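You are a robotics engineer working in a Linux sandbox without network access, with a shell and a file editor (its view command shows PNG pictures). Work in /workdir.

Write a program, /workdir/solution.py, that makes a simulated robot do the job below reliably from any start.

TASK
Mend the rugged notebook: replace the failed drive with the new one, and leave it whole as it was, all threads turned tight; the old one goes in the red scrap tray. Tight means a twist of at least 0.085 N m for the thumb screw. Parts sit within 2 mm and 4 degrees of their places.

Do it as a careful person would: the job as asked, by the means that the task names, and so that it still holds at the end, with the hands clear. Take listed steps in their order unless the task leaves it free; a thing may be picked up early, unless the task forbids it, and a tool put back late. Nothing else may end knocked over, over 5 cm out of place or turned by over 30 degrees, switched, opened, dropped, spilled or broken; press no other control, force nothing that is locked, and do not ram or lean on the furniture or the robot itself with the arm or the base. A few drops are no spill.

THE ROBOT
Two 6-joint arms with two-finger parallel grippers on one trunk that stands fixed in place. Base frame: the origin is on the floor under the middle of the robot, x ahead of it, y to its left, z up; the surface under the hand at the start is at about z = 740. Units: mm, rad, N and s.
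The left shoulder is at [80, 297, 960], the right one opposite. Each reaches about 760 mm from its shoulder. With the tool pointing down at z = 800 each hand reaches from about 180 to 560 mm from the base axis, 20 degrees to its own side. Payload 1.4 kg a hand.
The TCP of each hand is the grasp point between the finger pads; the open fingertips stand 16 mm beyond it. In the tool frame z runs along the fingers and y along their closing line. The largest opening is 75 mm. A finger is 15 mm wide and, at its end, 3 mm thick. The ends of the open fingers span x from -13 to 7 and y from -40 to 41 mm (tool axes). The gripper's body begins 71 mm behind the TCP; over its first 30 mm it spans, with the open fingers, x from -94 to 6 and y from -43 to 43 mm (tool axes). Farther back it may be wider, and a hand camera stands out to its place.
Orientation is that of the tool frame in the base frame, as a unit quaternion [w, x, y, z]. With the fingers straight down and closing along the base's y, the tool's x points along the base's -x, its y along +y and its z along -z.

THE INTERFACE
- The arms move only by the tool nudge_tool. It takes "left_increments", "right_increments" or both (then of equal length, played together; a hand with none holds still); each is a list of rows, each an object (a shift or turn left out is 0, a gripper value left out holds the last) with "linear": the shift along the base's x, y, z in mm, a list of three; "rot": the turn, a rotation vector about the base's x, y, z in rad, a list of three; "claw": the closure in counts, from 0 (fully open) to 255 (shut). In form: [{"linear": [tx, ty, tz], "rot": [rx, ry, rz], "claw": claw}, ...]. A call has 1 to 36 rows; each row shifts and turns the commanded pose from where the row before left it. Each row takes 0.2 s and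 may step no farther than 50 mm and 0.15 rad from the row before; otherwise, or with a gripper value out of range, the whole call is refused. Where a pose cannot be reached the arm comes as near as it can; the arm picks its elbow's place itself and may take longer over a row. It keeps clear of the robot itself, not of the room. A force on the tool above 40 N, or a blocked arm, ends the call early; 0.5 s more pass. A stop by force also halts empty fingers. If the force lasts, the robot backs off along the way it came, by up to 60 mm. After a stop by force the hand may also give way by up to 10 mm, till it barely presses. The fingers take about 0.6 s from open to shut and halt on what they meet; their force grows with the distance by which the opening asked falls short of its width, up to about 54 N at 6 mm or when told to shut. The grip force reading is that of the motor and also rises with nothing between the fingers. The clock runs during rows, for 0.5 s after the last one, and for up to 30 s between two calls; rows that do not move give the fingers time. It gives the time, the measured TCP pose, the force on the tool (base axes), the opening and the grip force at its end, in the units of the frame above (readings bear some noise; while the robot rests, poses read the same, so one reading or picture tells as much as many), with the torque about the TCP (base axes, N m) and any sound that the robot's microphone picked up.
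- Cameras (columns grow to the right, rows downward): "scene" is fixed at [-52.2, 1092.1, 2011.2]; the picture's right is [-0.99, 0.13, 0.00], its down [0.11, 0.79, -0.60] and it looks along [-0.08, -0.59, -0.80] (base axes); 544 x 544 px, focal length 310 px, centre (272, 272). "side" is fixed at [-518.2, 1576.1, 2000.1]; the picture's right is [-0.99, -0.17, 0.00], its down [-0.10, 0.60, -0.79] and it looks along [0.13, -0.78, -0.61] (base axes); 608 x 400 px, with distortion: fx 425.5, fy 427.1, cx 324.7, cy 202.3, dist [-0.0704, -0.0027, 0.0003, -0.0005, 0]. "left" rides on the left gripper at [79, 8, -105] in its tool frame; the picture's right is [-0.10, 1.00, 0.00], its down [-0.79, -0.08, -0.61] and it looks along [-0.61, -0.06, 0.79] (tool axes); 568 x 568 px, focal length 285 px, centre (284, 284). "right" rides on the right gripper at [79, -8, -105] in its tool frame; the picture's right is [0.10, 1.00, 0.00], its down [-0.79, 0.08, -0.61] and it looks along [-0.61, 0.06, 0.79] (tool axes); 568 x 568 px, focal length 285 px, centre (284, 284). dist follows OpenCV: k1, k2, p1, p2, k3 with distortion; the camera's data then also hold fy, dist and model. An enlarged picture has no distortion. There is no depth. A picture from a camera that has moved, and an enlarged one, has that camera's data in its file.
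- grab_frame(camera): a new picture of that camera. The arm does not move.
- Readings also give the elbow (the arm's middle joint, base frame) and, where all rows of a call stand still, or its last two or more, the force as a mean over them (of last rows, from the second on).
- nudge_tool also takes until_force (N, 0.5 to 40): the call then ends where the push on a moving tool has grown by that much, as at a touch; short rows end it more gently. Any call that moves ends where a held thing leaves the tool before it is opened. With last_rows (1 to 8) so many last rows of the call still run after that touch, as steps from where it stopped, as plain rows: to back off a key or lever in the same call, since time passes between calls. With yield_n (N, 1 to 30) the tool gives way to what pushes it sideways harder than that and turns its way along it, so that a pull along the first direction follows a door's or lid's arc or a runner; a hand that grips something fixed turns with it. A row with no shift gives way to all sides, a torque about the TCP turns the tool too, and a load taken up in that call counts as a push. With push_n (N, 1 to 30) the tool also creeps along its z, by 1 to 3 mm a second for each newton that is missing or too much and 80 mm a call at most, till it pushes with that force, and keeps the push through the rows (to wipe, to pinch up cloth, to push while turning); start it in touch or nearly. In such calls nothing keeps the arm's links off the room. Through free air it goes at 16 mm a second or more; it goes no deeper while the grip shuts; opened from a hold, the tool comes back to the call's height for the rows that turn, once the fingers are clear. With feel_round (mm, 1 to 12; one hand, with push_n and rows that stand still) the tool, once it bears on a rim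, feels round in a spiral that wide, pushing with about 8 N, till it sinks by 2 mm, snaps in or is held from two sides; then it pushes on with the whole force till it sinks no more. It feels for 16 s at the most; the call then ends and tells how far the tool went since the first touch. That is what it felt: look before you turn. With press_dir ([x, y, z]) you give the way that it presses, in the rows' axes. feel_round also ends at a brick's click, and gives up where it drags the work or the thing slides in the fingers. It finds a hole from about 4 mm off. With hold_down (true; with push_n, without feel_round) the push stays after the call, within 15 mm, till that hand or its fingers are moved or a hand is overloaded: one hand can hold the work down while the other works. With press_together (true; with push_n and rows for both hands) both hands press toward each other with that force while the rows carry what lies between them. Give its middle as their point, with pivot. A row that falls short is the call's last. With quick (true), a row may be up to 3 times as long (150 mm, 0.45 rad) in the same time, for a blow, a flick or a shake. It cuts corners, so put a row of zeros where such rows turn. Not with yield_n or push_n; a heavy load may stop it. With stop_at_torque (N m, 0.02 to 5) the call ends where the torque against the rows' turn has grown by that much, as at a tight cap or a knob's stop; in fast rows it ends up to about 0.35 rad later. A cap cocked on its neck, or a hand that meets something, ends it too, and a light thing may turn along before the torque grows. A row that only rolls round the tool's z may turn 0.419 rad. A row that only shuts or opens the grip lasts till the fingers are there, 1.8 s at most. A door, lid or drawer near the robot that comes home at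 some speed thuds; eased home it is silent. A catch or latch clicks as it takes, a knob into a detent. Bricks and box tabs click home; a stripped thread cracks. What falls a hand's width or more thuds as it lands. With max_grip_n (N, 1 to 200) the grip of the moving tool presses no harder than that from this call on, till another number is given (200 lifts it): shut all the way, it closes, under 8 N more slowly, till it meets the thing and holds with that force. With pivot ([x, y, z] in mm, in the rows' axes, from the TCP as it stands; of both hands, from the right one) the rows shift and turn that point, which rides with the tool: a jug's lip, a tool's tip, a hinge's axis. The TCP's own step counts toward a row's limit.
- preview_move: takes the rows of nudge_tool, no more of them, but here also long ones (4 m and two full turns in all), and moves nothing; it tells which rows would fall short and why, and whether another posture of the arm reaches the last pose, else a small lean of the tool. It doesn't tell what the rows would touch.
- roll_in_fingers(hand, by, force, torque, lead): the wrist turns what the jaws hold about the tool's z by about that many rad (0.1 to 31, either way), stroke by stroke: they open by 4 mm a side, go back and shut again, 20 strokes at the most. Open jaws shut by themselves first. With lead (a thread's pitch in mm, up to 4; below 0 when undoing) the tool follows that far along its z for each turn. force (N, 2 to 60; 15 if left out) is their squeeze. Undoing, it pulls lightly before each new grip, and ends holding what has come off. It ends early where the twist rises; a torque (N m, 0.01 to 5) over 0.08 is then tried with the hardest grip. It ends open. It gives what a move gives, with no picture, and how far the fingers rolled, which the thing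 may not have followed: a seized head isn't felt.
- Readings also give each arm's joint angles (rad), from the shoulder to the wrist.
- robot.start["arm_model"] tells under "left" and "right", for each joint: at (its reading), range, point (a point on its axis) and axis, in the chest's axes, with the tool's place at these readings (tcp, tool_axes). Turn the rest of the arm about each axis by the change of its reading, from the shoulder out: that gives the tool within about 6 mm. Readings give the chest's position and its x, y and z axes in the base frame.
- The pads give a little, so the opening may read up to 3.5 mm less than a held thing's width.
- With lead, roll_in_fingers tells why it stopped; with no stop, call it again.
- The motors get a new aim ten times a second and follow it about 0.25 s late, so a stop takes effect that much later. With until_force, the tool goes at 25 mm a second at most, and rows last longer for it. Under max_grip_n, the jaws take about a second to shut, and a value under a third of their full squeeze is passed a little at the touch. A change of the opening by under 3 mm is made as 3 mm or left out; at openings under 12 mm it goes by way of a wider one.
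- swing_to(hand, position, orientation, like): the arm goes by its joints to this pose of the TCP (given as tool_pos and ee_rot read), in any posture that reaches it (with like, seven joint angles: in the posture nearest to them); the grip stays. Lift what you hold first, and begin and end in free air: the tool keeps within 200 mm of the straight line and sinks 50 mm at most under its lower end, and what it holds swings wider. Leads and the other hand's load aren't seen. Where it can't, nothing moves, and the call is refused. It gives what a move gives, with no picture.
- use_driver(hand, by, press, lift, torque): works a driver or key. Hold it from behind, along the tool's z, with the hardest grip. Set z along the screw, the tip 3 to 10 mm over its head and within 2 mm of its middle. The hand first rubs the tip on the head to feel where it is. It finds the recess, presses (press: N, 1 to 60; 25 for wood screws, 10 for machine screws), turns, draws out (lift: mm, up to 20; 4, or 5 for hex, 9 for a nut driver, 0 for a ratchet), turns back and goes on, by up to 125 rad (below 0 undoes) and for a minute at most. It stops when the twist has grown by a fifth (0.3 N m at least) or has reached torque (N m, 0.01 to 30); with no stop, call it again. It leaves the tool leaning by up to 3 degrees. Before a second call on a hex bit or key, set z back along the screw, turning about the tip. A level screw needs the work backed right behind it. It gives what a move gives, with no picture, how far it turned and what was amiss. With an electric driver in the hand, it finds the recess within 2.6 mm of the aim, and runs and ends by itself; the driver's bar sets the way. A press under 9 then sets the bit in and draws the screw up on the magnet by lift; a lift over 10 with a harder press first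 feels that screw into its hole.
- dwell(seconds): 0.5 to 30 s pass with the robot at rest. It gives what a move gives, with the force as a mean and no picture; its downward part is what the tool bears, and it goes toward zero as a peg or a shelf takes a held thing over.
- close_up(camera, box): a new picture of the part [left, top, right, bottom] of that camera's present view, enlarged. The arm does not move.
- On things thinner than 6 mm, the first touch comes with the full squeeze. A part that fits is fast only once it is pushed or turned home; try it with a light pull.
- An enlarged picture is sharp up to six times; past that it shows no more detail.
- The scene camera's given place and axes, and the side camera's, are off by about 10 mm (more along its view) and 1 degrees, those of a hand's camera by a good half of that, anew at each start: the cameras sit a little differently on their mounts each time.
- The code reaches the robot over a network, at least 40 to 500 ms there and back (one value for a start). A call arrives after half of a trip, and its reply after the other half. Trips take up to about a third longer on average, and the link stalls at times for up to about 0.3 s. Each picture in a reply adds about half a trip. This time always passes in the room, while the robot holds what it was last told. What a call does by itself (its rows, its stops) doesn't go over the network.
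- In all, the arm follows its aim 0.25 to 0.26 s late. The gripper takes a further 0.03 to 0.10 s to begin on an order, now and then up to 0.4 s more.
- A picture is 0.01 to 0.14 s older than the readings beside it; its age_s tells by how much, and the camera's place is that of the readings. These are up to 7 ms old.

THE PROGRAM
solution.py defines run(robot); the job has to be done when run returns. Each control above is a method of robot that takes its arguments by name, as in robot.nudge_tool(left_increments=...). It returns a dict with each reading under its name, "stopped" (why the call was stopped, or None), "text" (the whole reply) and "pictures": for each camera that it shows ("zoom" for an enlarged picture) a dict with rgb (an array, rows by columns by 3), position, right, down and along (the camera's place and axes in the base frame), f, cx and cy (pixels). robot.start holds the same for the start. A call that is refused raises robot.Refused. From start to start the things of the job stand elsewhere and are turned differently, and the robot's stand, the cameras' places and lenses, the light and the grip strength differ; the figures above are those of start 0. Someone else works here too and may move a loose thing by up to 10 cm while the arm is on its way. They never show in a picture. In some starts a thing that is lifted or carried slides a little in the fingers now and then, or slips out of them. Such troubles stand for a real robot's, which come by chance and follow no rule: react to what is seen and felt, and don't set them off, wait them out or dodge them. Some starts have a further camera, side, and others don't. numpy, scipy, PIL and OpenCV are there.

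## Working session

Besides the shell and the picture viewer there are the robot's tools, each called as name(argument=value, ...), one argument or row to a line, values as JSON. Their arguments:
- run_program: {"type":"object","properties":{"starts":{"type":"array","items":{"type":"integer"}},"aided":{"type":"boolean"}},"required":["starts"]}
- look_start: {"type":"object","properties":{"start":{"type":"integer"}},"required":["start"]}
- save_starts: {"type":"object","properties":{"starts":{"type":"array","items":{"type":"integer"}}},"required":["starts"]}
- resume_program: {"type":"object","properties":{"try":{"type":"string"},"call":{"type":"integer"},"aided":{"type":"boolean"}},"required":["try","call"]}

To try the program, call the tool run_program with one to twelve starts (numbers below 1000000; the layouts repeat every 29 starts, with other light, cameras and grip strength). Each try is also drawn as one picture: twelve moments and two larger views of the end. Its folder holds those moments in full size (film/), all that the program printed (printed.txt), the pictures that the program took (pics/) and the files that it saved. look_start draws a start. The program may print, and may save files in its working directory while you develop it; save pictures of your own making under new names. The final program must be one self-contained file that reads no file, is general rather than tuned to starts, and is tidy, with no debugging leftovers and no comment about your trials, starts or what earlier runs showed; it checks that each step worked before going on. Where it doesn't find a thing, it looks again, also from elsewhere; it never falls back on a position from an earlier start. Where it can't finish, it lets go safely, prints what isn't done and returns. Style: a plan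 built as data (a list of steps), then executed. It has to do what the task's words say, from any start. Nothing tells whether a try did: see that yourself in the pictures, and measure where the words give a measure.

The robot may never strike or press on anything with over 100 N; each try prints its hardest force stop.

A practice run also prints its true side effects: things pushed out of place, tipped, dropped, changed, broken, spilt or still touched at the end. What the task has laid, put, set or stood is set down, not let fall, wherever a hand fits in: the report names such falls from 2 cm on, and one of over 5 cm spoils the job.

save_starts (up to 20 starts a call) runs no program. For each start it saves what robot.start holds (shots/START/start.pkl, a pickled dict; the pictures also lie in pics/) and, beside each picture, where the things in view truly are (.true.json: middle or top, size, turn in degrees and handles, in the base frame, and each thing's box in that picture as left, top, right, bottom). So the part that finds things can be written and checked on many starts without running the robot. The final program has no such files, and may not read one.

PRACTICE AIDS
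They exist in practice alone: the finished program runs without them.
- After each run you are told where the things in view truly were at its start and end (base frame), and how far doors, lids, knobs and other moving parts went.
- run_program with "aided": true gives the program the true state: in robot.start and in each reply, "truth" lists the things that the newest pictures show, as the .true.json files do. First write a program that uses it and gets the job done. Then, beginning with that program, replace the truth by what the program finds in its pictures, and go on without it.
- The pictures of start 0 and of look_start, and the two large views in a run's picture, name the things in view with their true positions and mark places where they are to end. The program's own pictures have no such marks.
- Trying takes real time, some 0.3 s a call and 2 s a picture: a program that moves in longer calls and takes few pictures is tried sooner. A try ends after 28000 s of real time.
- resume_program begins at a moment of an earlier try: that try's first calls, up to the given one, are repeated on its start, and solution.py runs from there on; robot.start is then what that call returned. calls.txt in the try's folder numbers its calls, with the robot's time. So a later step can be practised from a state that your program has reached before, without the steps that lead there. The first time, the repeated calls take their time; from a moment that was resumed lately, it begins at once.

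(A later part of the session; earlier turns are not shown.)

```bash
cd /workdir && cat src/hand.py
```

```text
# ---------------------------------------------------------------- an arm with soft joints, and where its tool truly is

JOINTS = [0, 1, 3, 4, 5, 6]
STIFFNESS = np.array([80e3, 80e3, 80e3, 10e3, 10e3, 10e3])      # N mm a rad
FRICTION = np.array([5.5, 13, 11, 7, 5, 7]) * 1e-3              # rad by which a joint trails its aim
TREMOR = np.repeat([0.7, 0.0025], 3)                            # by how much the tool lands elsewhere each time
BACKLASH = np.array([2.9, 0.4, 0.4, 0.4, 1.0, 1.0]) * 1e-3      # rad by which a link trails its motor
COARSE = np.array([True, True, True, False, False, False])      # joints that can't make fine steps
# The error of the readings: of each joint, of the tool's mount, and a field that varies smoothly with the posture.
WAVES = np.random.default_rng(1).normal(size=(16, 6)) / [1.5, 0.5, 0.6, 1, 2, 3]
ERROR_SPREAD = np.r_[np.full(6, 0.02), 3, 3, 3, 0.03, 0.03, 0.05, 5, 5, 5, 0.03, 0.03, 0.02, np.tile(np.repeat([0.75, 0.0018], 3), 32)]
ERROR_DRIFT = np.r_[np.full(6, 0.0005), np.repeat([0.25, 0.0012], 3), np.zeros(len(ERROR_SPREAD) - 12)]
OPEN = 75.0
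TRUNK = 186.0, 862.0        # the hand has to stay so far ahead, or else so high, to be clear of the robot's body
HULL = np.array([*product((6, -94), (43, -43), (-71, -101)), *product((66, 92), (20, -20), (-92, -118))])
FINGERS = np.array([(x, y, z) for x, z in ((6, 0), (-55, -35)) for y in (48, -48)])


class Trouble(Exception):
    """A step can't be done."""


def require(fact, complaint):
    if not fact:
        raise Trouble(complaint)


class Hand:
    """One arm. Its poses are the true ones, which an error model, fed by the pictures, gets from the readings."""

    def __init__(self, robot, name):
        start, model = robot.start, robot.start["arm_model"][name]
        chest = np.array(start["chest position"])
        self.robot, self.name, self.side = robot, name, 1 if name == "left" else -1
        self.zero, self.limits = np.array(model["at"])[JOINTS], np.array(model["range"])[JOINTS]
        self.limits = np.clip(self.limits + [0.03, -0.03], [[-9], [-9], [0.48], [-9], [-9], [-9]], 9)
        self.points, axes = np.array(model["point"])[JOINTS] + chest, np.array(model["axis"])[JOINTS]
        self.axes = axes / norm(axes, axis=1, keepdims=True)
        self.home = pose(model["tcp"] + chest, Rotation.from_matrix(np.array(model["tool_axes"]).T).as_rotvec())
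        self.error, self.wander = 0 * ERROR_SPREAD, ERROR_SPREAD ** 2
        self.friction, self.weight = FRICTION, 0.0
        self.lag_doubt = np.diag(np.r_[8 * TREMOR, 0.3 * FRICTION, 0] ** 2)     # of the aim, the friction and the weight
        self.play, self.other, self.heard = np.zeros(6), None, ""
        self.motors = np.array(start[name + "_joint angles"])[JOINTS]
        self.read(start)
        self.aim = self.read_pose
        self.mount = inv(self.read_pose) @ camera_pose(start["pictures"][name])

    # -- kinematics

    def nominal(self, q):
        """The tool's pose at these joint angles by the arm's model, and how it changes with them."""
        T, axes, points = np.eye(4), np.empty((6, 3)), np.empty((6, 3))
        for k, angle in enumerate(q - self.zero):
            axes[k], points[k] = T[:3, :3] @ self.axes[k], apply(T, self.points[k])
            joint = pose(turn=self.axes[k] * angle)
            joint[:3, 3] = self.points[k] - joint[:3, :3] @ self.points[k]
            T = T @ joint
        T = T @ self.home
        return T, np.r_[np.cross(axes, T[:3, 3] - points).T, axes.T]

    def true(self, q):
        T, J = self.nominal(q + self.error[:6])
        return stepped(moved(T, waves(q) @ self.error[12:].reshape(-1, 6)), self.error[6:12]), J

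    @property
    def links(self):
        return self.motors + self.play

    @property
    def pose(self):
        return self.true(self.links)[0]

    def bearing(self, T):
        return np.arctan2(*(T[1::-1, 3] - self.points[0, 1::-1]))

    def solve(self, T, q=None):
        """The joint angles that come nearest to pose T, and by how much (mm) they miss it."""
        if q is None:
            bearing = self.bearing(T)
            roll = (np.arctan2(-T[0, 1], T[1, 1]) - bearing + np.pi) % (2 * np.pi) - np.pi
            q = np.array([-bearing, 0.6, 1.5, 0.6, np.pi / 2, roll])
        weights = np.array([1, 1, 1, 200, 200, 200])
        for _ in range(40):
            now, J = self.true(q)
            miss, J = gap(T, now) * weights, J * weights[:, None]
            free = np.ones(6, bool)
            for _ in range(2):
                step = np.linalg.solve((J * free).T @ (J * free) + 25 * np.eye(6), (J * free).T @ miss)
                free &= np.clip(q + step, *self.limits.T) != q
            before, q = q, np.clip(q + step * min(1, 0.3 / (np.abs(step).max() + 1e-12)), *self.limits.T)
            if np.abs(q - before).max() < 3e-5:
                break
        return q, norm(miss)

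    def sway(self):
        """How the tool's pose, in its own axes, follows the error."""
        T, J = self.true(self.links)
        back = np.kron(np.eye(2), T[:3, :3].T)
        return np.hstack([back @ J, np.eye(6), np.kron(waves(self.links), back)])

    # -- moving

    def read(self, reply):
        w, x, y, z = reply[self.name + "_ee_rot"]
        self.read_pose = pose(reply[self.name + "_tool_pos"], Rotation.from_quat([x, y, z, w]).as_rotvec())
        q = np.array(reply[self.name + "_joint angles"])[JOINTS]
        T, J = self.nominal(q)
        q = q + J[:3].T @ np.linalg.solve(J[:3] @ J[:3].T + 1e4 * np.eye(3), gap(self.read_pose, T)[:3])
        travel = q - self.motors
        self.motors, self.play = q, np.clip(self.play - travel, -BACKLASH, BACKLASH)
        self.wander = self.wander + ERROR_DRIFT ** 2 * min(0.05 + 2 * np.abs(travel).max(), 1)
        spread = FRICTION ** 2 * min(np.abs(travel[:3]).max(), 1)
        drift = np.diag((0.3 + 0.5 * np.abs(travel).max()) * TREMOR) ** 2 + 0.03 * J * spread @ J.T
        self.lag_doubt[:12, :12] += block_diag(drift, np.diag(0.005 * spread))
        self.opening = reply[self.name + "_opening"]
        self.force = np.array(reply.get(self.name + "_mean force", reply[self.name + "_contact_force"]))
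        self.torque = np.array(reply[self.name + "_torque"])

    def drive(self, path, pushes=None, opening=None, still=0, **options):
        """Sets the jaws, then plays joint angles, one set a row, led by what friction and the downward pushes take."""
        rows, aims, way, last = [], [self.aim], np.zeros(6), self.links
        if opening is not None:
            rows, aims = [{"claw": int(np.clip(255 * (1 - opening / OPEN), 0, 255))}] * 2, aims * 3
        for k, q in enumerate(path):
            moving = np.abs(q - last) > 1e-3
            way, last = np.where(moving, np.sign(q - last), way), np.where(moving, q, last)
            motors = q + np.where(way, way * BACKLASH, -self.play)
            push = np.broadcast_to(0 if pushes is None else pushes, len(path))[k] - self.weight
            lead = way * self.friction - push * self.nominal(q)[1][2] / STIFFNESS
            step = gap(self.nominal(motors + lead)[0], aims[-1])
            count = int(max(norm(step[:3]) / 48, norm(step[3:]) / 0.145) / (3 if options.get("quick") else 1)) + 1
            rows += [{"linear": list(step[:3] / count), "rot": list(step[3:] / count)}] * count
            aims += [moved(aims[-1], step * (n + 1) / count) for n in range(count)]
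        rows += [{"linear": [0, 0, 0]}] * still
        aims += aims[-1:] * still
        for first in range(0, len(rows), 36):
            reply = self.robot.nudge_tool(**{self.name + "_increments": rows[first:first + 36]}, **options)
            self.read(reply)
            self.aim, self.heard = aims[first:first + 37][-1], self.heard + reply.get("heard", "")
            short = [float(mm) for mm in re.findall(r"short by ([\d.]+\d) mm", reply["text"])]
            if short:
                self.lag_doubt[:6, :6] += np.diag(10 * TREMOR) ** 2
            if reply["stopped"] or max(short, default=0) > 4:
                for hand in (self, self.other):
                    hand.read(reply)
                    hand.aim = hand.read_pose
                    hand.lag_doubt[:6, :6] += np.diag(10 * TREMOR) ** 2
                raise Trouble(reply["stopped"] or f"the {self.name} hand has fallen short")
        if pushes is None and way.any():
            self.adapt(motors - self.motors, way)

    def adapt(self, shortfall, way):
        """Learns from a move through free air where the arm's aim is, and how friction and weight make it trail that."""
        J, moving = self.nominal(self.motors)[1], way != 0
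        slopes, shortfall = np.c_[-inv(J), np.diag(way), J[2] / STIFFNESS][moving], shortfall[moving]
        spread = slopes @ self.lag_doubt @ slopes.T + slopes[:, :6] * TREMOR ** 2 @ slopes[:, :6].T
        spread += np.diag(0.15 * FRICTION[moving]) ** 2
        SHORT.append((Spy.n, self.name, shortfall @ inv(spread) @ shortfall, way, J[:, moving] @ shortfall, self.friction, self.weight))
        if shortfall @ inv(spread) @ shortfall > 80:
            note("blocked", shortfall * 1e3)
            self.lag_doubt[:6, :6] += np.diag(8 * TREMOR) ** 2
            return
        gain = self.lag_doubt @ slopes.T @ inv(spread)
        step, self.lag_doubt = gain @ shortfall, self.lag_doubt - gain @ spread @ gain.T
        self.aim, self.weight = moved(self.aim, step[:6]), self.weight + step[12]
        self.friction = np.clip(self.friction + step[6:12], 0.5 * FRICTION, 2 * FRICTION)

    def track(self, poses):
        path = [self.links]
        for T in poses:
            path.append(self.solve(T, path[-1])[0])
        return path[1:]

    def line(self, T, speed, start=None):
        """Joint angles along the straight way to pose T, at about this speed (mm a second)."""
        start = self.pose if start is None else start
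        step = gap(T, start)
        count = int(np.ceil(max(norm(step[:3]), 250 * norm(step[3:])) / (0.2 * speed))) + 1
        return self.track(moved(start, step * share) for share in eased(count))

    def travel(self, *poses, speed=120, opening=None):
        """Goes through free air from pose to pose: straight with the TCP, and turning the way that the wrist can."""
        path = [self.links]
        for T in poses:
            begin, (end, miss) = path[-1], self.solve(T)
            require(miss < 8, f"the {self.name} hand doesn't reach that far")
            start, goal = self.true(begin)[0][:3, 3], T[:3, 3]
            for share in eased(int(max(norm(goal - start), 200 * np.abs(end - begin).max()) / (0.2 * speed)) + 3):
                q = begin + share * (end - begin)
                between = self.true(q)[0]
                between[:3, 3] = start + share * (goal - start)
                q = self.solve(between, q)[0]
                path.append(self.solve(moved(between, [max(self.intrusion(q), 0)]), q)[0])
        self.drive(path[1:], opening=opening, still=2)

    def settle(self, T, within=0.7, span=30.0, point=(0, 0, 0), way=(0, 0, 1), tries=8):
        """Corrects in free air till a point of the tool, and a level thing of this span round it, are in line with pose T."""
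        weights = block_diag(np.eye(3) - 0.75 * np.outer(way, way) / np.dot(way, way), 0.15 * span + 10, 0.15 * span + 10, span)
        for attempt in range(tries + 1):
            now, J = self.true(self.links)
            miss = weights @ gap(T @ pose(point), now @ pose(point))
            if norm(miss) < within or attempt == tries:
                return norm(miss)
            J[:3] += np.cross(J[3:].T, now[:3, :3] @ point).T
            J = weights @ J
            step = np.linalg.solve(J.T @ J + np.diag(np.where(COARSE, 1e9, 400)), J.T @ miss)
            if norm(miss - J @ step) > 0.7 * within:
                step = np.linalg.solve(J.T @ J + 400 * np.eye(6), J.T @ miss)
            self.drive([self.links + step], still=2)

    def arrive(self, T, within):
        """Makes up for it where the last move has ended short of pose T."""
        for _ in range(2):
            if norm(gap(T, self.pose)[:3]) > within:
                note("   short", gap(self.pose, T)[:3], self.force)
                self.drive(self.line(T, 40), still=2)

    def sweep(self, point):
        """How a point of the tool moves for each rad of the shoulder."""
        T, J = self.true(self.links)
        return J[:3, 1] + np.cross(J[3:, 1], T[:3, :3] @ point)

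    def dip(self, depth, point):
        """Lowers a point of the tool by the shoulder alone, so that the other joints add no error to its course."""
        turn = -depth / self.sweep(point)[2] * np.eye(6)[1]
        self.drive([self.links + share * turn for share in eased(4)], 0, still=2)

    def press(self, T, force, speed=20, opening=None, start=0):
        """Goes straight to pose T, where it is to meet something, and bears down on that: from one force to another."""
        path = self.line(T, speed, max(self.pose, raised(T, 2), key=lambda begin: begin[2, 3]))
        forces = np.linspace(start, force, int(abs(force - start) / 3) + 2)[1:]
        self.drive(path + path[-1:] * len(forces), [start] * len(path) + list(forces), opening, still=2)

    def expect_load(self, doubt):
        """Forgets the weight that the hand has borne, and allows for one of about so many N."""
        self.weight, self.lag_doubt = 0.0, block_diag(self.lag_doubt[:12, :12], doubt ** 2)

    def jaws(self, opening, grip=200):
        """Sets the jaws; eases off first, or their jolt would let the arm slip on."""
        self.drive([self.links], 0)
        self.drive([], opening=opening, still=1, max_grip_n=grip)

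    def intrusion(self, q):
        """By how many mm the hand, at these joint angles, is too near to the robot's body."""
        x, _, z = apply(self.nominal(q)[0], np.r_[HULL, FINGERS]).T
        return (TRUNK[0] - x - np.clip(4 * (z - TRUNK[1]), 0, 45)).max()

    def reaches(self, T, above=0):
        """Whether pose T, and nearly so much above it, is in reach with some to spare and clear of the trunk."""
        q, miss = self.solve(T)
        if miss > 0.3 or q[2] < 0.58 or self.intrusion(q) > 0:
            return False
        q, miss = self.solve(raised(T, above), q)
        return miss < 4.5 and self.intrusion(q) <= 0


def waves(q):
    return np.r_[1, np.cos(WAVES @ q), np.sin(WAVES @ q)]


def camera_pose(picture):
    axes = np.array([picture["right"], picture["down"], picture["along"]]).T
    return pose(picture["position"], Rotation.from_matrix(axes).as_rotvec())
```

```bash
cd /workdir && cat src/vision.py
```

```text
# ---------------------------------------------------------------- seeing: models of boxes fitted to a picture's edges

SIDE_SHADE = 0.6    # how light a side is beside a top
EDGE_RISE = 0.09    # the least relative rise that counts as an edge
PIXEL_DOUBT = 2.0


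class View:
    """A picture of a hand camera: its lens, its pixels, and what the gripper hides."""

    def __init__(self, picture):
        self.f, self.centre = picture["f"], np.array([picture["cx"], picture["cy"]]) - 0.5
        self.rgb = cv2.GaussianBlur(np.asarray(picture["rgb"], np.float32), (0, 0), 0.7)
        self.size = np.array(self.rgb.shape[1::-1])
        self.hidden = np.zeros(self.rgb.shape[:2], np.uint8)

    def pixels(self, points):
        return points[..., :2] / np.maximum(points[..., 2:], 1) * self.f + self.centre

    def rays(self, pixels):
        return np.concatenate([(pixels - self.centre) / self.f, np.ones_like(pixels[..., :1])], -1)

    @cached_property
    def slope(self):
        """Which way each colour rises at each pixel; about as long at faint edges as at strong ones."""
        smooth = np.log(cv2.GaussianBlur(self.rgb, (0, 0), 1.3) + 12)
        slope = np.stack([cv2.Sobel(smooth, cv2.CV_32F, 1, 0), cv2.Sobel(smooth, cv2.CV_32F, 0, 1)], -1) / 8
        slope[self.hidden > 0], slope[[0, -1]], slope[:, [0, -1]] = 0, 0, 0
        return slope / (np.sqrt((slope ** 2).sum((2, 3), keepdims=True)) + 0.045)

    def hide(self, points, margin=4):
        hull = cv2.convexHull(np.clip(self.pixels(points), -5000, 5000).astype(np.int32))
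        cv2.fillConvexPoly(self.hidden, hull, 1)
        cv2.polylines(self.hidden, [hull], True, 1, 2 * margin)

    def shows(self, pixels, margin=4):
        inside = ((pixels > margin) & (pixels < self.size - 1 - margin)).all(-1)
        at = np.clip(pixels, 0, self.size - 1).astype(int)
        return inside & (self.hidden[at[..., 1], at[..., 0]] == 0)

    def colours(self, pixels):
        at = [pixels[..., 1], pixels[..., 0]]
        return np.stack([map_coordinates(self.rgb[..., k], at, order=1, mode="nearest") for k in range(3)], -1)


def cast(rays, scene):
    """Depth and colour of what each ray from the camera meets first. scene: pairs of solids and their pose."""
    depth, colour = np.full(len(rays), 1e5), np.full((len(rays), 3), np.nan)
    for solids, T in scene:
        origin, ways = -T[:3, 3] @ T[:3, :3], T[:3, :3].T @ rays.T + 1e-9
        for solid in solids:
            a, b = (solid[0:6:2] - origin)[:, None] / ways, (solid[1:6:2] - origin)[:, None] / ways
            enter, leave = np.minimum(a, b), np.maximum(a, b)
            if solid[9] == ROUND:
                off, square = origin[:2] - (solid[0:4:2] + solid[1:4:2]) / 2, (ways[:2] ** 2).sum(0)
                nearest = -off @ ways[:2] / square
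                half = np.sqrt(np.maximum(nearest ** 2 - (off @ off - (solid[1] - solid[0]) ** 2 / 4) / square, 0))
                enter[:2], leave[:2] = nearest - half, nearest + half
            near = enter.max(0)
            hit = np.flatnonzero((near < leave.min(0)) & (near > 0) & (near < depth))
            depth[hit] = near[hit]
            colour[hit] = solid[6:9] * np.where(enter[2, hit] == near[hit], 1, SIDE_SHADE)[:, None]
    return depth, colour


def edge_points(solids, spacing=3.0):
    """Rows of points along the solids' sharp edges: the place, the edge's direction and the solid's number."""
    rows = []
    for number, solid in enumerate(solids):
        span, lines = solid[:6].reshape(3, 2), []
        if solid[9] == ROUND:
            radius = (solid[1] - solid[0]) / 2
            angles = np.linspace(0, 2 * np.pi, int(12 * radius / spacing), endpoint=False)
            out = np.c_[np.cos(angles), np.sin(angles), 0 * angles]
            lines = [np.c_[[*span[:2].mean(1), z] + radius * out, np.cross((0, 0, 1), out)] for z in span[2]]
        for axis in range(3 * int(solid[9] == SHARP)):
            (low, high), one, two = span[axis], (axis + 1) % 3, (axis + 2) % 3
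            count = max(int((high - low) / spacing), 2)
            for u, v in product(span[one], span[two]) if high - low >= 3 else ():
                lines.append(np.zeros((count, 6)))
                lines[-1][:, [one, two, 3 + axis]] = u, v, 1
                lines[-1][:, axis] = np.linspace(low, high, 2 * count + 1)[1::2]
        rows += [np.c_[line, np.full(len(line), number)] for line in lines if np.ptp(span[2]) > 0.6 or line[0, 2] == span[2, 1]]
    return np.concatenate(rows + [np.empty((0, 7))])


def flanks(solids, T):
    """Rows like those of edge_points, along the outlines that round solids at pose T show to the camera."""
    rows = [np.empty((0, 7))]
    for number in np.flatnonzero((solids[:, 9] == ROUND) & (solids[:, 5] - solids[:, 4] > 3)):
        span = solids[number, :6].reshape(3, 2)
        middle, radius = span[:2].mean(1), np.ptp(span[0]) / 2
        x, y = inv(T)[:2, 3] - middle
        for angle in np.arctan2(y, x) + np.multiply(SIDES, np.arccos(min(radius / np.hypot(x, y), 1))):
            place = middle + radius * np.array([np.cos(angle), np.sin(angle)])
            rows.append([(*place, z, 0, 0, 1, number) for z in np.linspace(*span[2], 13)[1::2]])
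    return np.concatenate(rows)


class Edges:
    """The edge points of a thing that a picture should show, with the change of colour across each."""

    def __init__(self, view, rows, T, scene):
        self.view, self.points, self.ways, self.owners = view, rows[:, :3], rows[:, 3:6], rows[:, 6]
        at = apply(T, self.points)
        self.keep((at[:, 2] > 20) & view.shows(view.pixels(at)))
        at, pixels, across = self.project(T)
        offsets = np.array([-2.0, -0.1, 0.1, 2.0])[:, None, None]
        depth, colour = cast(view.rays(pixels + offsets * across).reshape(-1, 3), scene)
        depth, colour = depth.reshape(4, -1), np.log(colour.reshape(4, -1, 3))
        near, far = colour[2] - colour[1], colour[3] - colour[0]
        contrast = norm(near, axis=1)
        keep = (np.abs(depth[1:3].min(0) - at[:, 2]) < 1.2) & (contrast > 0.4) & (norm(far - near, axis=1) < 0.42 * contrast)
        self.change, self.weights = near[keep] / contrast[keep, None], np.minimum(contrast[keep] / 1.4, 1)
        self.keep(keep)

    def keep(self, which):
        self.points, self.ways, self.owners = self.points[which], self.ways[which], self.owners[which]

    def project(self, T):
        """The points in the camera's frame, their pixels, and the directions across their edges."""
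        at = apply(T, self.points)
        pixels = self.view.pixels(at)
        along = self.view.pixels(at + self.ways @ T[:3, :3].T * 0.1) - pixels
        return at, pixels, along[:, ::-1] * [1, -1] / (norm(along, axis=1, keepdims=True) + 1e-9)

    def misses(self, T, reach):
        """How many pixels each point lies off the picture's edge (nan: none), and how a step of T would change that."""
        at, pixels, across = self.project(T)
        steps = np.arange(-reach - 1.5, reach + 1.51, 0.5)
        spots, along = pixels[:, None] + steps[:, None] * across[:, None], across[:, None, ::-1] * [1, -1]
        profile = sum(self.view.colours(spots + k * along) for k in (-1.5, 0, 1.5)) / 3
        rise = ((profile[:, 3:] - profile[:, :-3]) / (profile.mean(1, keepdims=True) + 12) * self.change[:, None]).sum(2)
        steps = (steps[3:] - 0.75)[1:-1]
        before, peak, after = rise[:, :-2], rise[:, 1:-1], rise[:, 2:]
        merit = np.where((peak >= before) & (peak > after) & (peak > EDGE_RISE),
                         np.minimum(peak, 0.5) * np.exp(-0.5 * (steps / reach) ** 2), 0)
        best = np.arange(len(pixels)), merit.argmax(1)
        fraction = 0.25 * (before[best] - after[best]) / np.minimum(before[best] + after[best] - 2 * peak[best], -1e-9)
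        miss = np.where((merit[best] > 0) & self.view.shows(pixels, 2), steps[best[1]] + fraction, np.nan)
        return miss, self.slopes(T)

    def slopes(self, T):
        at, _, across = self.project(T)
        pull = np.c_[across, -(across * at[:, :2]).sum(1) / at[:, 2]] * self.view.f / at[:, 2:] @ T[:3, :3]
        return np.hstack([pull, np.cross(self.points, pull)])


def search(view, group, T, doubt):
    """The step of pose T, within its doubt, at which the picture best meets the edges of things that ride on T."""
    points = np.concatenate([apply(on, edges.points) for edges, on in group])
    wanted = np.concatenate([edges.change[:, :, None] * edges.project(T @ on)[2][:, None, :] for edges, on in group])
    points, wanted = (rows[::max(len(rows) // 200, 1)] for rows in (points, wanted))
    chance, root = np.random.default_rng(0), np.linalg.cholesky(doubt + 1e-10 * np.eye(6))
    best = np.zeros((1, 6))
    for width, count, kept in ((1.2, 2000, 40), (0.5, 2000, 20), (0.3, 1200, 10), (0.15, 800, 4), (0.07, 400, 1)):
        tried = np.r_[best, best[chance.integers(len(best), size=count)] + width * chance.normal(size=(count, 6))]
        steps = tried @ root.T
        at = points @ Rotation.from_rotvec(steps[:, 3:]).as_matrix().transpose(0, 2, 1) + steps[:, None, :3]
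        at = np.clip(np.round(view.pixels(apply(T, at))), 0, view.size - 1).astype(int)
        score = (np.maximum((view.slope[at[..., 1], at[..., 0]] * wanted).sum((2, 3)), 0) ** 2).mean(1)
        best = tried[np.argsort(0.001 * (tried ** 2).sum(1) - score)[:kept]]
    return root @ best[0]


def hues(rgb):
    """Colours on a scale of ratios, on which their hue counts for more than their brightness."""
    logs = np.log(rgb + 20)
    return 3 * logs - 2 * logs.mean(-1, keepdims=True)


def match(view, camera, boxes, plane, within):
    """Likely poses (score, pose) of a thing that stands on a plane, near its origin, in a picture from this camera pose."""
    cell = np.clip(np.ptp(boxes[:, :4]) / 45, 0.7, 5)
    radius = int(np.abs(boxes[:, :4]).max() * 1.3 / cell) + 3
    span = 2 * int(within / cell) + 1
    cells = cell * (np.arange(span + 2 * radius) - span // 2 - radius)
    points = apply(inv(camera) @ plane, np.dstack([*np.meshgrid(cells, cells), np.full((len(cells),) * 2, np.median(boxes[:, 5]))]))
    pixels = view.pixels(points)
    seen = view.shows(pixels, 1) & (points[..., 2] > 20)
    picture = hues(cv2.remap(view.rgb, pixels.astype(np.float32), None, cv2.INTER_LINEAR))
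    sketch, inside = np.full((2 * radius + 1, 2 * radius + 1, 3), MAT, np.float32), np.zeros((2 * radius + 1,) * 2, np.float32)
    for box in boxes[np.argsort(boxes[:, 5], kind="stable")]:
        x0, x1, y0, y1 = np.round(box[:4] / cell + radius + 0.5).astype(int)
        sketch[y0:y1, x0:x1], inside[y0:y1, x0:x1] = box[6:9], 1
    sketch, inside = hues(cv2.GaussianBlur(sketch, (0, 0), 0.8)), cv2.dilate(inside, np.ones((5, 5)))
    layers = [seen.astype(np.float32), *(picture[..., k] * seen for k in range(3)), (picture ** 2).sum(2) * seen]
    size = (fft.next_fast_len(len(cells)),) * 2
    spectra, found = [fft.rfft2(layer, size) for layer in layers], []
    for yaw in np.radians(np.arange(-180, 180, 6)):
        turn = cv2.getRotationMatrix2D((radius, radius), -np.degrees(yaw), 1)
        mask, shape = (cv2.warpAffine(image, turn, inside.shape, borderMode=cv2.BORDER_REPLICATE) for image in (inside, sketch))
        kernels = [np.conj(fft.rfft2(kernel, size)) for kernel in
                   (mask, *(shape[..., k] * mask for k in range(3)), (shape ** 2).sum(2) * mask)]

        def total(*pairs):
            return fft.irfft2(sum(spectra[a] * kernels[b] for a, b in pairs), size)[:span, :span]

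        count = np.maximum(total((0, 0)), 1)
        ours, theirs = (np.array([total(pair[::way]) for pair in ((1, 0), (2, 0), (3, 0))]) for way in (1, -1))
        shared = total((1, 1), (2, 2), (3, 3)) - (ours * theirs).sum(0) / count
        spreads = (total((4, 0)) - (ours ** 2).sum(0) / count) + (total((0, 4)) - (theirs ** 2).sum(0) / count)
        score = 2 * shared / (spreads + 0.02 * mask.sum()) * np.minimum(count / mask.sum() / 0.7, 1)
        row, column = np.unravel_index(score.argmax(), score.shape)
        found.append((score.max(), plane @ placed(cells[column + radius], cells[row + radius], 0, yaw)))
    distinct = []
    for score, guess in sorted(found, key=lambda pair: -pair[0]):
        if all(norm(gap(guess, other) * [1, 1, 1, 1, 1, 60]) > 25 for _, other in distinct):
            distinct.append((score, guess))
    return distinct[:4]


def fingertips(view):
    """The pixels of the two fingertips, which stand dark before a light ground; none if they don't."""
    grey = cv2.GaussianBlur(view.rgb.mean(2), (0, 0), 1.0)
    dark, light = np.percentile(grey[int(0.6 * len(grey)):], 15), np.percentile(grey[len(grey) // 3:len(grey) // 2], 70)
    count, labels, stats, _ = cv2.connectedComponentsWithStats((grey < (dark + light) / 2).astype(np.uint8))
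    rooted = [k for k in range(1, count) if stats[k, 1] + stats[k, 3] == len(grey) and stats[k, 4] > 2000]
    fingers = np.isin(labels, rooted)
    tops = np.where(fingers.any(0), fingers.argmax(0), len(grey))
    tips = []
    for _ in range(2):
        column = tops.argmin()
        row, reach = tops[column], int(view.f / 16)
        if not 8 < row < 0.7 * len(grey):
            return []
        left = max(column - reach // 3, 0)
        patch = grey[row - 4:row + 5, left:column + reach // 3]
        cover = np.clip((np.median(patch[0]) - patch) / (np.median(patch[0]) - patch.min()), 0, 1)
        cover[cover < 0.15] = 0
        tips.append([left + cover.sum(0) @ np.arange(cover.shape[1]) / cover.sum(), row + 4.5 - np.sort(cover.sum(0))[-3:].mean()])
        tops[max(column - 2 * reach, 0):column + 2 * reach] = len(grey)
    return np.array(sorted(tips))
```

```bash
cd /workdir && cat src/world.py
```

```text
# ---------------------------------------------------------------- what is known of the hands and the things

FLAT = np.array([1, 1, 0, 0, 0, 1])
CELL = 4.0      # mm from point to point of the map of the bench
MET = 0.4       # the least share of a thing's edges that a picture has to bear out
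SEATED = (0.8, 0.8, 0.3, 0.003, 0.003, 0.008)       # the spread of a part's pose in its seat
BASES = ("notebook", "tray", "block", "cover")


class Part:
    def __init__(self, name, boxes, slot):
        self.name, self.boxes, self.rows, self.slot = name, boxes, edge_points(boxes), slot
        self.at = None                          # its pose: in the tool's frame while a hand holds it
        self.hand, self.base = None, None       # what holds it, or what it rests on
        self.origin, self.goal = None, None     # the sites that it is being taken from and to
        self.body = boxes[boxes[:, 1] < 150] if name == "notebook" else boxes
        self.corners = np.array(list(product(*((self.body[:, k].min(), self.body[:, k + 1].max()) for k in (0, 2)), [0])))

    @property
    def pose(self):
        return self.hand.pose @ self.at if self.hand else self.at

    @property
    def hidden(self):
        """The fingers leave too little of a screw to be seen."""
        return self.hand and self.name in HOLES

    def covers(self, points, margin=0):
        local = apply(inv(self.at), points)
        return ((local > self.corners[0] - margin) & (local < self.corners[-1] + margin))[..., :2].all(-1)

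    def nears(self, points):
        """Whether any of these points is too low over it, or too near beside it."""
        local = apply(inv(self.at), points)[:, None]
        return ((local > self.boxes[:, 0:6:2] - [18, 18, 99]) & (local < self.boxes[:, 1:6:2] + [18, 18, 9])).all(-1).any()


class Site(NamedTuple):
    """A pose on a thing."""
    base: Part
    at: np.ndarray

    @property
    def pose(self):
        return self.base.at @ self.at


class World:
    """The hands' errors and the things' poses, with one joint doubt (covariance) that each picture narrows."""

    def __init__(self, robot):
        self.robot = robot
        self.hands = self.left, self.right = Hand(robot, "left"), Hand(robot, "right")
        self.left.other, self.right.other = self.right, self.left
        count = len(ERROR_SPREAD)
        self.slots = {hand: slice(count * k, count * (k + 1)) for k, hand in enumerate(self.hands)}
        self.parts = {name: Part(name, boxes, slice(2 * count + 6 * k, 2 * count + 6 * k + 6))
                      for k, (name, boxes) in enumerate(SHAPES.items())}
        self.size = 2 * count + 6 * len(SHAPES)
        self.doubt = np.zeros((self.size, self.size))
        self.bench, self.notebook = self.parts["bench"], self.parts["notebook"]
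        self.bench.at = placed(0, 0, BENCH)

    def own(self, part):
        return np.eye(6, self.size, part.slot.start)

    def riding(self, hand, T):
        """How a frame at pose T in the tool's follows the errors."""
        return carried(T) @ hand.sway() @ np.eye(len(hand.error), self.size, self.slots[hand].start)

    def relative(self, part, hand):
        """A thing's pose in the tool's frame, and how that follows the errors."""
        if part.hand:
            return part.at, self.own(part)
        T = inv(hand.pose) @ part.at
        return T, self.own(part) - self.riding(hand, T)

    def age(self):
        for hand, slot in self.slots.items():
            self.doubt[slot, slot] += np.diag(hand.wander)
            hand.wander = 0 * hand.wander

    def define(self, part, T, follows, spread, holder):
        """Gives a thing a new pose, whose error follows the others' and has a spread of its own."""
        self.age()
        change = np.eye(self.size)
        change[part.slot] = follows
        self.doubt = change @ self.doubt @ change.T
        self.doubt[part.slot, part.slot] += np.diag(np.square(spread))
        part.at, part.hand, part.base = (T, holder, None) if holder in self.hands else (T, None, holder)

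    def seat(self, part, site, spread=SEATED):
        """Takes a thing to be at a site."""
        self.define(part, site.pose, carried(site.at) @ self.own(site.base), spread, site.base)

    def attach(self, part, hand):
        part.origin = Site(part.base, inv(part.base.at) @ part.at)
        self.define(part, *self.relative(part, hand), (1.0, 1.0, 1.0, 0.015, 0.015, 0.015), hand)

    def rest(self, part, base, height):
        """A held thing now rests on another."""
        T = inv(base.at) @ part.pose
        T = placed(*T[:2, 3], height, yaw_of(T))
        follows = np.where(FLAT[:, None], self.own(part) + self.riding(part.hand, part.at), carried(T) @ self.own(base))
        self.define(part, base.at @ T, follows, (1.5, 1.5, 0.3, 0.003, 0.003, 0.02), base)

    def suppose(self, part, T, hand, askew):
        """Puts a thing at pose T, as this hand's picture suggests: known beside the hand, not by itself."""
        base = next((other for other in map(self.parts.get, BASES) if other.base and other.covers(T[:3, 3])
                     and other is not part and T[2, 3] > other.at[2, 3] + 2), self.bench)
        follows = self.riding(hand, inv(hand.pose) @ T) * (1 if askew else FLAT[:, None])
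        self.define(part, T, follows, (5, 5, 8, 0.12, 0.12, 0.06) if askew else (4, 4, 0.2, 0.002, 0.002, 0.05), base)

    def loosen(self, part, shift):
        """Allows for a thing, with all that rests on it, to have moved by about so many mm."""
        follows = np.zeros((self.size, 6))
        for other in self.parts.values():
            if other.at is not None and part in (other, other.base):
                follows[other.slot] = carried(inv(part.at) @ other.at)
        spread = shift * np.repeat([1, 1 / np.abs(part.corners).max()], 3) * (1 if part.hand else 0.1 + 0.9 * FLAT)
        self.doubt = self.doubt + follows * spread ** 2 @ follows.T

    def shift(self, step):
        for hand, slot in self.slots.items():
            hand.error = hand.error + step[slot]
        for part in self.parts.values():
            if part.at is not None:
                part.at = stepped(part.at, step[part.slot])

    def snapshot(self):
        self.age()
        return (self.doubt.copy(), [hand.error for hand in self.hands],
                [(part.at, part.hand, part.base) for part in self.parts.values()])

    def restore(self, snapshot):
        self.doubt = snapshot[0].copy()
        for hand, error in zip(self.hands, snapshot[1]):
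            hand.error = error
        for part, state in zip(self.parts.values(), snapshot[2]):
            part.at, part.hand, part.base = state

    # -- pictures

    def view(self, hand):
        view = View(self.robot.grab_frame(camera=hand.name)["pictures"][hand.name])
        for piece in gripper(hand.opening):
            view.hide(apply(inv(hand.mount), piece), 4)
        for piece in gripper(hand.other.opening):
            piece = apply(inv(hand.pose @ hand.mount) @ hand.other.pose, piece)
            if piece[:, 2].min() > 10:
                view.hide(piece, 12)
        return view

    def outline(self, hand, view, without=()):
        """The edges that this hand's picture should show, thing by thing."""
        poses = {part: inv(hand.pose @ hand.mount) @ part.pose for part in self.parts.values() if part.at is not None}
        scene = [(part.boxes, T) for part, T in poses.items()]
        edges = {part: Edges(view, np.r_[part.rows, flanks(part.boxes, T)], T, scene) for part, T in poses.items()
                 if part not in without and part.hand is not hand.other and not part.hidden}
        return {part: these for part, these in edges.items() if len(these.points) >= 12}

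    def fit(self, hand, view, without=()):
        """Fits hand and things to the picture; gives for each thing in view the share of its edges that are met."""
        self.age()
        total, unsure, camera = np.zeros(self.size), self.doubt, inv(hand.mount)
        outline = self.outline(hand, view, without)
        groups = {part: [(outline[other], inv(part.at) @ other.at) for other in outline if part in (other, other.base)]
                  for part in outline}
        for part in sorted(groups, key=lambda part: -sum(len(edges.points) for edges, _ in groups[part])):
            T, follows = self.relative(part, hand)
            slopes = np.vstack([edges.slopes(camera @ T @ on) @ carried(on) for edges, on in groups[part]])
            doubt, knowledge = follows @ unsure @ follows.T, 10 * slopes.T @ slopes / len(slopes)
            if np.trace(knowledge @ doubt) > 40:
                gain = heed(unsure, follows, knowledge) @ knowledge
                step, unsure = gain @ search(view, groups[part], camera @ T, doubt), unsure - gain @ (follows @ unsure)
                self.shift(step)
                total += step
        for reaches in ((5, 4, 3), (2, 2)):
            outline = self.outline(hand, view, without)
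            if not outline:
                return {}
            for reach in reaches:
                poses, follows = zip(*(self.relative(part, hand) for part in outline))
                misses, slopes = zip(*(edges.misses(camera @ T, reach) for edges, T in zip(outline.values(), poses)))
                found, follows = np.isfinite(np.concatenate(misses)), np.vstack(follows)
                miss, slope, step = np.concatenate(misses)[found], block_diag(*slopes)[found], np.zeros(self.size)
                for width in (reach, reach / 2, reach / 4):
                    weighted = slope.T / (1 + ((miss - slope @ (follows @ step)) / max(width, 0.5)) ** 2) ** 2 / PIXEL_DOUBT ** 2
                    gain = heed(self.doubt, follows, weighted @ slope)
                    step = gain @ (weighted @ (miss + slope @ (follows @ total))) - total
                self.shift(step)
                total += step
        doubt = self.doubt - gain @ (weighted @ slope) @ (follows @ self.doubt)
        self.doubt = (doubt + doubt.T) / 2
        return {part: share_met(np.abs(miss - slope @ own) < 1.2, slope[:, :2], outline[part].weights)
                for part, miss, slope, own in zip(outline, misses, slopes, (follows @ step).reshape(-1, 6))}

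    def look(self, hand, *needed):
        """Narrows the doubt by a new picture; gives those of the needed things that aren't where they should be."""
        view = self.view(hand)
        for part in self.parts.values():
            if part.hand is hand:
                self.loosen(part, 0.5)
        before = self.snapshot()
        met = self.fit(hand, view)
        note("look", met)
        astray = [part for part in met if met[part] < MET and (part in needed or part.hand)]
        if astray:
            self.restore(before)
            hand.wander = (10 * ERROR_DRIFT) ** 2
            for part in astray:
                self.loosen(part, 3)
            loosened = self.snapshot()
            again = self.fit(hand, view)
            note("  loosened", again)
            if all(again.get(part, 0) > MET + 0.1 for part in astray):
                met, before = again, loosened
        astray = [part for part in met if met[part] < MET]
        if astray:
            self.restore(before)
            met = self.fit(hand, view, astray)
            note("  without", met)
        return [part for part in needed if met.get(part, 0) < MET and not part.hidden]

    def spot(self, part, hand, place, within, levels, poses=()):
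        """Looks for a thing near a place: level at one of these heights, or else askew; tells whether it is there."""
        view, before, best = self.view(hand), self.snapshot(), (MET + 0.15, None)
        riders = {other: inv(part.at) @ other.at for other in self.parts.values() if other.base is part}
        sketch = np.vstack([part.body, *(shifted(other.boxes, T[:3, 3]) for other, T in riders.items())])
        guesses = [(1, T) for T in poses]
        for level in levels:
            guesses += match(view, hand.pose @ hand.mount, sketch, placed(*place[:2], level), within)
        for score, T in guesses:
            self.suppose(part, T, hand, len(levels) > 1)
            for other, on in riders.items():
                self.seat(other, Site(part, on))
            met = self.fit(hand, view)
            note("guess", part.name, score, T[:3, 3], yaw_of(T), met, gap(part.at, T) * DEG)
            best = max(best, (min(met.get(part, 0), 2 * score), self.snapshot()), key=lambda pair: pair[0])
            self.restore(before)
        self.restore(best[1] or before)
        return best[1] is not None

    def bare(self, hand, view):
        """A grid of points on the bench, square with the notebook, and which of them this picture shows as bare mat."""
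        cells = np.arange(-600.0, 600.0, CELL)
        points = apply(self.notebook.at, np.dstack([*np.meshgrid(cells, cells), np.zeros((len(cells),) * 2)]))
        at = apply(inv(hand.pose @ hand.mount), points)
        colours = np.log(view.colours(view.pixels(at)) + 8)
        bare = view.shows(view.pixels(at)) & (at[..., 2] > 20) & (colours[..., 2] - colours[..., 0] > 0.22)
        for part in self.parts.values():
            if part.base is not None:
                bare &= ~part.covers(points)
        return points, bare.astype(np.uint8)


def heed(doubt, follows, knowledge):
    """How all errors answer to evidence on a few quantities that follow them, given how much it tells of those."""
    shared = doubt @ follows.T
    return shared @ inv(np.eye(len(follows)) + knowledge @ follows @ shared)


def share_met(met, slopes, weights):
    """The share of a thing's edge points that are met, among those that tell of the direction that fits worst."""
    slopes = slopes * weights[:, None] / (norm(slopes, axis=1, keepdims=True) + 0.3)
    overall = 6 * np.average(met, weights=weights ** 2) * np.eye(2)
    shares = np.linalg.solve(slopes.T @ slopes + 6 * np.eye(2), slopes.T * met @ slopes + overall)
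    return np.linalg.eigvals(shares).real.min()
```

```bash
cd /workdir && sed -n 1,290p src/job.py
```

```text
# ---------------------------------------------------------------- the skills

QUARTER = np.pi / 2
PITCH, THREAD = 0.7, 5.0        # of a thumb screw: mm a turn, and how far it runs in at most
LOOSE, HEAD = 4.2, 12.8         # how high it stands when it is free, and its width in the jaws
LIGHT, FIRM = 22, 200           # squeezes, N
TIGHT = 0.085 + 0.07            # N m: the twist that is asked for, and the wrist's friction
SWIVELS = (0, 0.3, -0.3, 0.6, -0.6)
DRIVE_GRIPS = (0, 0, 10.8), [(-QUARTER, 5.2), (QUARTER, 5.2), (0, 22), (np.pi, 22)]
GRIPS = {   # the spot that the fingertips reach down to; for each way of taking the thing, the hand's yaw and the width
    "battery": ((0, 0, 19.8), [(-QUARTER, 51.6), (QUARTER, 51.6)]),
    "cover": ((0, 0, 4.8), [(-QUARTER, 11.6), (QUARTER, 11.6), (0, 63.2), (np.pi, 63.2)]),
    "caddy": ((0, -39.4, 13.2), [(0, 5), (np.pi, 5)]),
    "old drive": DRIVE_GRIPS, "new drive": DRIVE_GRIPS,
    **dict.fromkeys(HOLES, ((0, 0, 1), [(yaw, HEAD) for yaw in SWIVELS]))}
UPRIGHT, STEEP = (0.25, 0.35, 0.45, 0.0), (0.55, 0.65, 0.72, 0.8, 0.87)      # tilts of the hand
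ENTRY = {   # how far over its seat a part first meets it, and how far over it the part may rest till it is pressed home
    "battery": (18.5, 8), "cover": (5.5, 2.5), "caddy": (10, 2.5), "new drive": (6.5, 3)}
SINK = {"block": 8, "notebook": 3.8}    # how far a loose screw sinks into a hole
CLIPPED = ("battery", "old drive", "new drive")
RIM = (-52, -131, 46)       # where the other hand holds the notebook down
LEFT_AREA, RIGHT_AREA = (-60, 200), (-140, -220)    # beside the notebook: where parts wait, where they change hands
SAFE = BENCH + 75
ATTEMPTS = 5


class Unseen(Trouble):
    """A picture doesn't show a thing where it should be."""

    def __init__(self, part, hand):
        super().__init__(f"I don't see the {part.name} where it should be")
        self.part, self.hand = part, hand


def pinching(spot, yaw, tilt):
    """The tool pose whose fingertips reach down to a spot and close on what stands on it."""
    T = pointing((0, 0, 0), yaw, tilt)
    T[:3, 3] = np.array(spot) - [*apply(T, (0.5, 0, 12.5))[:2], apply(T, [(6, 0, 16), (-6, 0, 16)])[:, 2].min()]
    return T


class Job(World):

    # -- getting about

    def held(self, hand):
        return next((part for part in self.parts.values() if part.hand is hand), None)

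    def fly(self, hand, T, opening=None):
        """Goes to pose T over everything that stands on the bench."""
        part = self.held(hand)
        low = apply(part.at, part.corners) if part else np.array([(0, 0, 20)])
        ends = [raised(end, max(SAFE - apply(end, low)[:, 2].min(), 0)) for end in (hand.pose, T)]
        stops = [stop for stop, before in zip([*ends, T], [hand.pose, *ends]) if norm(gap(stop, before) * [1, 1, 1, 99, 99, 99]) > 2]
        hand.travel(*stops, speed=110 if part else 170, opening=opening)

    def retire(self, hand):
        """Takes a hand out of the other's way."""
        T = pointing((310, 420 * hand.side, 980), 0, 0.2)
        if norm(gap(T, hand.pose)[:3]) > 30:
            self.fly(hand, T)

    def hover(self, hand, place, height=240, yaw=0.0, tilt=0.05):
        """Brings a hand high over a place on the bench, or as near to that as it can, leaning toward the place."""
        T = pointing((max(place[0] - 30, 260), place[1], BENCH + height), yaw, tilt)
        bearing = hand.bearing(T)
        nearer = [placed(*place[:2], BENCH, bearing) @ pointing((-30 - 300 * lean, 0, height), 0, lean) for lean in (0.2, 0.35, 0.5, 0.7)]
        self.retire(hand.other)
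        self.fly(hand, next(filter(hand.reaches, [T, *nearer]), nearer[-1]))

    def see(self, hand, *needed):
        for part in self.look(hand, *needed):
            raise Unseen(part, hand)

    def align(self, hand, part, aim, within, **where):
        """Looks and corrects in turn till the tool is at the pose that aim() gives."""
        for _ in range(4):
            before = aim()
            self.see(hand, part)
            was = hand.links
            miss = hand.settle(aim(), within, **where)
            note("  align", miss, gap(aim(), hand.pose) * DEG)
            if np.abs(hand.links - was).max() < 0.01 and norm(gap(aim(), before)[:3]) < 1:
                return

    # -- finding

    def calibrate(self, hand):
        """Finds how the camera truly sits on the gripper, from the fingertips before the wall."""
        for height, tilt in ((1080, 1.15), (1120, 1.25), (1150, 1.05)):
            hand.travel(pointing((380, 300 * hand.side, height), 0, tilt), speed=200)
            rays, tips = [], []
            for opening in (25, OPEN):
                hand.drive([], opening=opening, still=3)
                view = View(self.robot.close_up(camera=hand.name, box=[150, 130, 430, 410])["pictures"]["zoom"])
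                rays += [view.rays(pixel)[:2] for pixel in fingertips(view)]
                tips += [(6, side * (hand.opening / 2 + 1.57), 15.5) for side in (-1, 1)]

            def misses(step):
                at = apply(inv(moved(hand.mount, step)), tips)
                return np.r_[1400 * (at[:, :2] / at[:, 2:] - rays).ravel(), step[:3] / 6, step[3:] / 0.01]

            fit = least_squares(misses, np.zeros(6)) if len(rays) == len(tips) else None
            note("calibrate", fit and fit.cost, fit and fit.x * DEG)
            if fit and fit.cost < 20:
                hand.mount = moved(hand.mount, fit.x)
                return
        raise Trouble(f"I don't see the {hand.name} fingertips")

    def find(self, part, hand, place, within=300, levels=(BENCH,), poses=()):
        """Looks for a thing round a place, from one side after the other."""
        for offset in ((0, 0), (70, 0), (0, 110), (0, -110), (-70, 0), (120, 100), (120, -100)):
            self.hover(hand, np.add(place[:2], offset))
            if self.spot(part, hand, place, within, levels, poses):
                return
        raise Trouble(f"I don't find the {part.name}")

    def survey(self):
        for hand in self.hands:
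            self.calibrate(hand)
        self.notebook.at = pose()
        for name in SEATS.keys() - {"new drive"}:
            self.seat(self.parts[name], Site(self.notebook, SEATS[name]))
        self.find(self.notebook, self.left, (410, 190))
        for hand, place, *how in ((self.left, (20, 0, 0), 160, 0, 0.2), (self.left, (30, 20, 0), 120, -QUARTER, 0.25),
                                  (self.right, (-70, -130, 0), 190, 0.7, 0.3), (self.right, (-10, -120, 0), 110, 0.7, 0.7)):
            self.hover(hand, apply(self.notebook.at, place), *how)
            self.see(hand, self.notebook)

    def sites(self, hand, area, part, yaws):
        """Free places on the bench for a thing, the nearest to an area first."""
        middle, bare, found = apply(self.notebook.at, (*area, 0)), 0, {}
        for ahead, aside in ((0, 160), (110, 110), (0, 50)):
            self.hover(hand, middle + (ahead, aside * hand.side, 0))
            points, seen = self.bare(hand, self.view(hand))
            bare = bare | seen
        if part.base is self.bench:
            bare[part.covers(points, 10)] = 1
        for yaw in yaws:
            outline = apply(placed(0, 0, 0, yaw), part.corners + 10 * np.sign(part.corners))[:, :2] / CELL + 40
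            free = cv2.erode(bare, cv2.fillConvexPoly(np.zeros((81, 81), np.uint8), cv2.convexHull(np.int32(outline.round())), 1))
            for at in points[free > 0][np.argsort(cv2.distanceTransform(free, cv2.DIST_L2, 3)[free > 0])]:
                found[yaw, at[0] // 20, at[1] // 20] = placed(*at[:2], 0, yaw + yaw_of(self.notebook.at))
        note("sites", len(found))
        return [Site(self.bench, T) for T in sorted(found.values(), key=lambda T: norm(T[:2, 3] - middle[:2]))[:200]]

    # -- taking

    def grips(self, part, hand):
        """The ways (the tool's pose on it, the width) to hold a thing. Pulling and pressing take an upright hand."""
        spot, ways = GRIPS[part.name]
        groups = (UPRIGHT,) if hand is self.left and part.name in CLIPPED else (UPRIGHT, STEEP)
        return [(pinching(spot, yaw, tilt), width) for tilts in groups for (yaw, width), tilt in product(ways, tilts)]

    def reaches(self, hand, T):
        """Whether a hand can come down to pose T, clear of the things round it."""
        things = (part for part in self.parts.values() if part.base or part is self.bench)
        return not any(part.nears(apply(T, HULL)) for part in things) and hand.reaches(T, 65)

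    def route(self, part, hands, sites):
        """The hand, the grip, its width and the first of these sites to which it can take a thing; None if there is none."""
        for hand in hands:
            grips = [(grip, width) for grip, width in self.grips(part, hand) if self.reaches(hand, part.at @ grip)]
            for site in sites if grips else ():
                for grip, width in grips:
                    if self.reaches(hand, site.pose @ grip):
                        return hand, grip, width, site
        return None

    def sockets(self, base, T):
        """The sites for a screw at pose T on a thing: turned so that it faces the left arm, or more and more aside."""
        facing = self.left.bearing(base.at @ T) - yaw_of(base.at @ T)
        return [Site(base, T @ placed(0, 0, 0, facing + yaw)) for yaw in SWIVELS]

    def grasp(self, part, hand, grip, width):
        self.retire(hand.other)
        self.fly(hand, raised(part.at @ grip, 60), OPEN)
        self.see(hand, part)
        hand.travel(raised(part.at @ grip, 20), speed=70)
        self.align(hand, part, lambda: raised(part.at @ grip, 18), 1.0)
        hand.press(part.at @ grip, 0 if part.name in HOLES else 1, 25, width + 12)
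        hand.arrive(part.at @ grip, 2.5)
        note("  at grip", gap(hand.pose, part.at @ grip) * DEG, hand.force)
        if part.name in HOLES:
            self.look(hand)
        hand.jaws(0, LIGHT if part.name in HOLES else FIRM)
        note("  shut", hand.opening, gap(hand.pose, part.at @ grip) * DEG)
        require(-3.5 < hand.opening - width < 1.5, f"the fingers have missed the {part.name}")
        self.attach(part, hand)
        hand.heard = ""
        if part.hidden:
            self.define(part, pose(gap(part.at, inv(grip))[:3] * [1, 0, 1]) @ inv(grip), 0, np.zeros(6), hand)
            note("  in hand", gap(part.at, inv(grip))[:3])
        else:
            self.look(hand)

    def lift(self, part):
        """Lifts a thing that should be free; one that is still held isn't forced."""
        hand, start = part.hand, part.hand.pose
        if part.origin.base is self.notebook:
            hand.drive(hand.line(raised(start, 16), 20), 0, still=2)
            note("  lifted", gap(hand.pose, start) * DEG, hand.force)
            if hand.pose[2, 3] < start[2, 3] + 4:
                hand.press(start, 0)
                self.release(part, part.origin)
                if part.name in HOLES:
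                    self.undo(part.name)
                raise Trouble(f"the {part.name} doesn't come up")
        hand.drive(hand.line(raised(start, 35), 30), 0, still=1)
        hand.expect_load(2)

    def pull(self, part):
        """Pulls a clipped part straight up, while the other hand holds the notebook down."""
        hand, other = part.hand, part.hand.other
        hold = pinching(RIM, other.bearing(self.notebook.at @ pose(RIM)) - yaw_of(self.notebook.at) - 0.1, 0.85)
        other.jaws(0)
        self.fly(other, self.notebook.at @ moved(hold, (-30, -35, 40)))
        self.look(other)
        other.travel(raised(self.notebook.at @ hold, 12), raised(self.notebook.at @ hold, 7), speed=60)
        other.settle(raised(self.notebook.at @ hold, 5), 2.5)
        other.press(self.notebook.at @ hold, 20)
        note("  holding", gap(other.pose, self.notebook.at @ hold) * DEG, other.force)
        start = hand.pose
        try:
            hand.drive(hand.line(raised(start, 65), 25), 0, still=2)
            note("  pulled", gap(hand.pose, start) * DEG, hand.force)
            if hand.pose[2, 3] < start[2, 3] + 40:
                hand.press(start, 0)
                raise Trouble(f"the {part.name} doesn't come out")
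        finally:
            other.press(self.notebook.at @ hold, 0, start=20)
            other.travel(raised(self.notebook.at @ hold, 12), self.notebook.at @ moved(hold, (-30, -35, 40)), speed=80)
            self.retire(other)
            self.loosen(self.notebook, 1)
        hand.expect_load(2)

    # -- putting

    def holding(self, part, site, height=0):
        """The tool's pose with a held thing so high over a site."""
        return raised(site.pose, height) @ inv(part.at)

    def release(self, part, site):
        hand = part.hand
        self.rest(part, site.base, apply(site.at, part.corners)[:, 2].min())
        self.withdraw(hand)

    def withdraw(self, hand):
        hand.jaws(hand.opening + 13)
        hand.expect_load(0)
        hand.drive(hand.line(raised(hand.pose, 25), 50), still=1)
        hand.travel(raised(hand.pose, 25), opening=OPEN)

    def put(self, part, site):
        """Sets a held thing down."""
        hand = part.hand
        self.fly(hand, self.holding(part, site, 45))
        self.see(hand, part, *({site.base} - {self.bench}))
        hand.travel(self.holding(part, site, 25), speed=50)
        self.look(hand)
        hand.settle(self.holding(part, site, 22), 2, point=part.at[:3, 3])
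        hand.press(self.holding(part, site), 2, 25)
        note("  put", gap(hand.pose, self.holding(part, site)) * DEG, hand.force)
        require(gap(hand.pose, self.holding(part, site))[2] < 6, f"the {part.name} doesn't come down to its place")
        self.release(part, site)
        self.see(hand, part)

    def offset(self, part, seat):
        """How far a part lies beside a seat, and how high over it its highest corner is."""
        T = inv(seat.pose) @ part.pose
        note("  offset", gap(T, pose()) * DEG, apply(T, part.corners)[:, 2].max())
        return norm(T[:2, 3]), apply(T, part.corners)[:, 2].max()

    def depth(self, part, seat):
        """How far a held part, which may have nudged what it goes into, has still to go down."""
        self.loosen(seat.base, 1 if part.name in HOLES else 0.2)
        self.look(part.hand)
        return self.offset(part, seat)[1]

    def lower(self, part, seat):
        """Lowers a held part into its seat."""
        hand, (entry, proud) = part.hand, ENTRY[part.name]
        self.fly(hand, self.holding(part, seat, entry + 25))
        self.see(hand, seat.base, part)
        for _ in range(6):
            hand.travel(self.holding(part, seat, entry + 4), speed=40)
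            self.align(hand, part, lambda: self.holding(part, seat, entry + 3), 0.7,
                       span=np.abs(part.corners).max(), point=part.at[:3, 3])
            hand.press(self.holding(part, seat, entry - 4), 1, 15)
            if self.depth(part, seat) < entry - 1.5:
```

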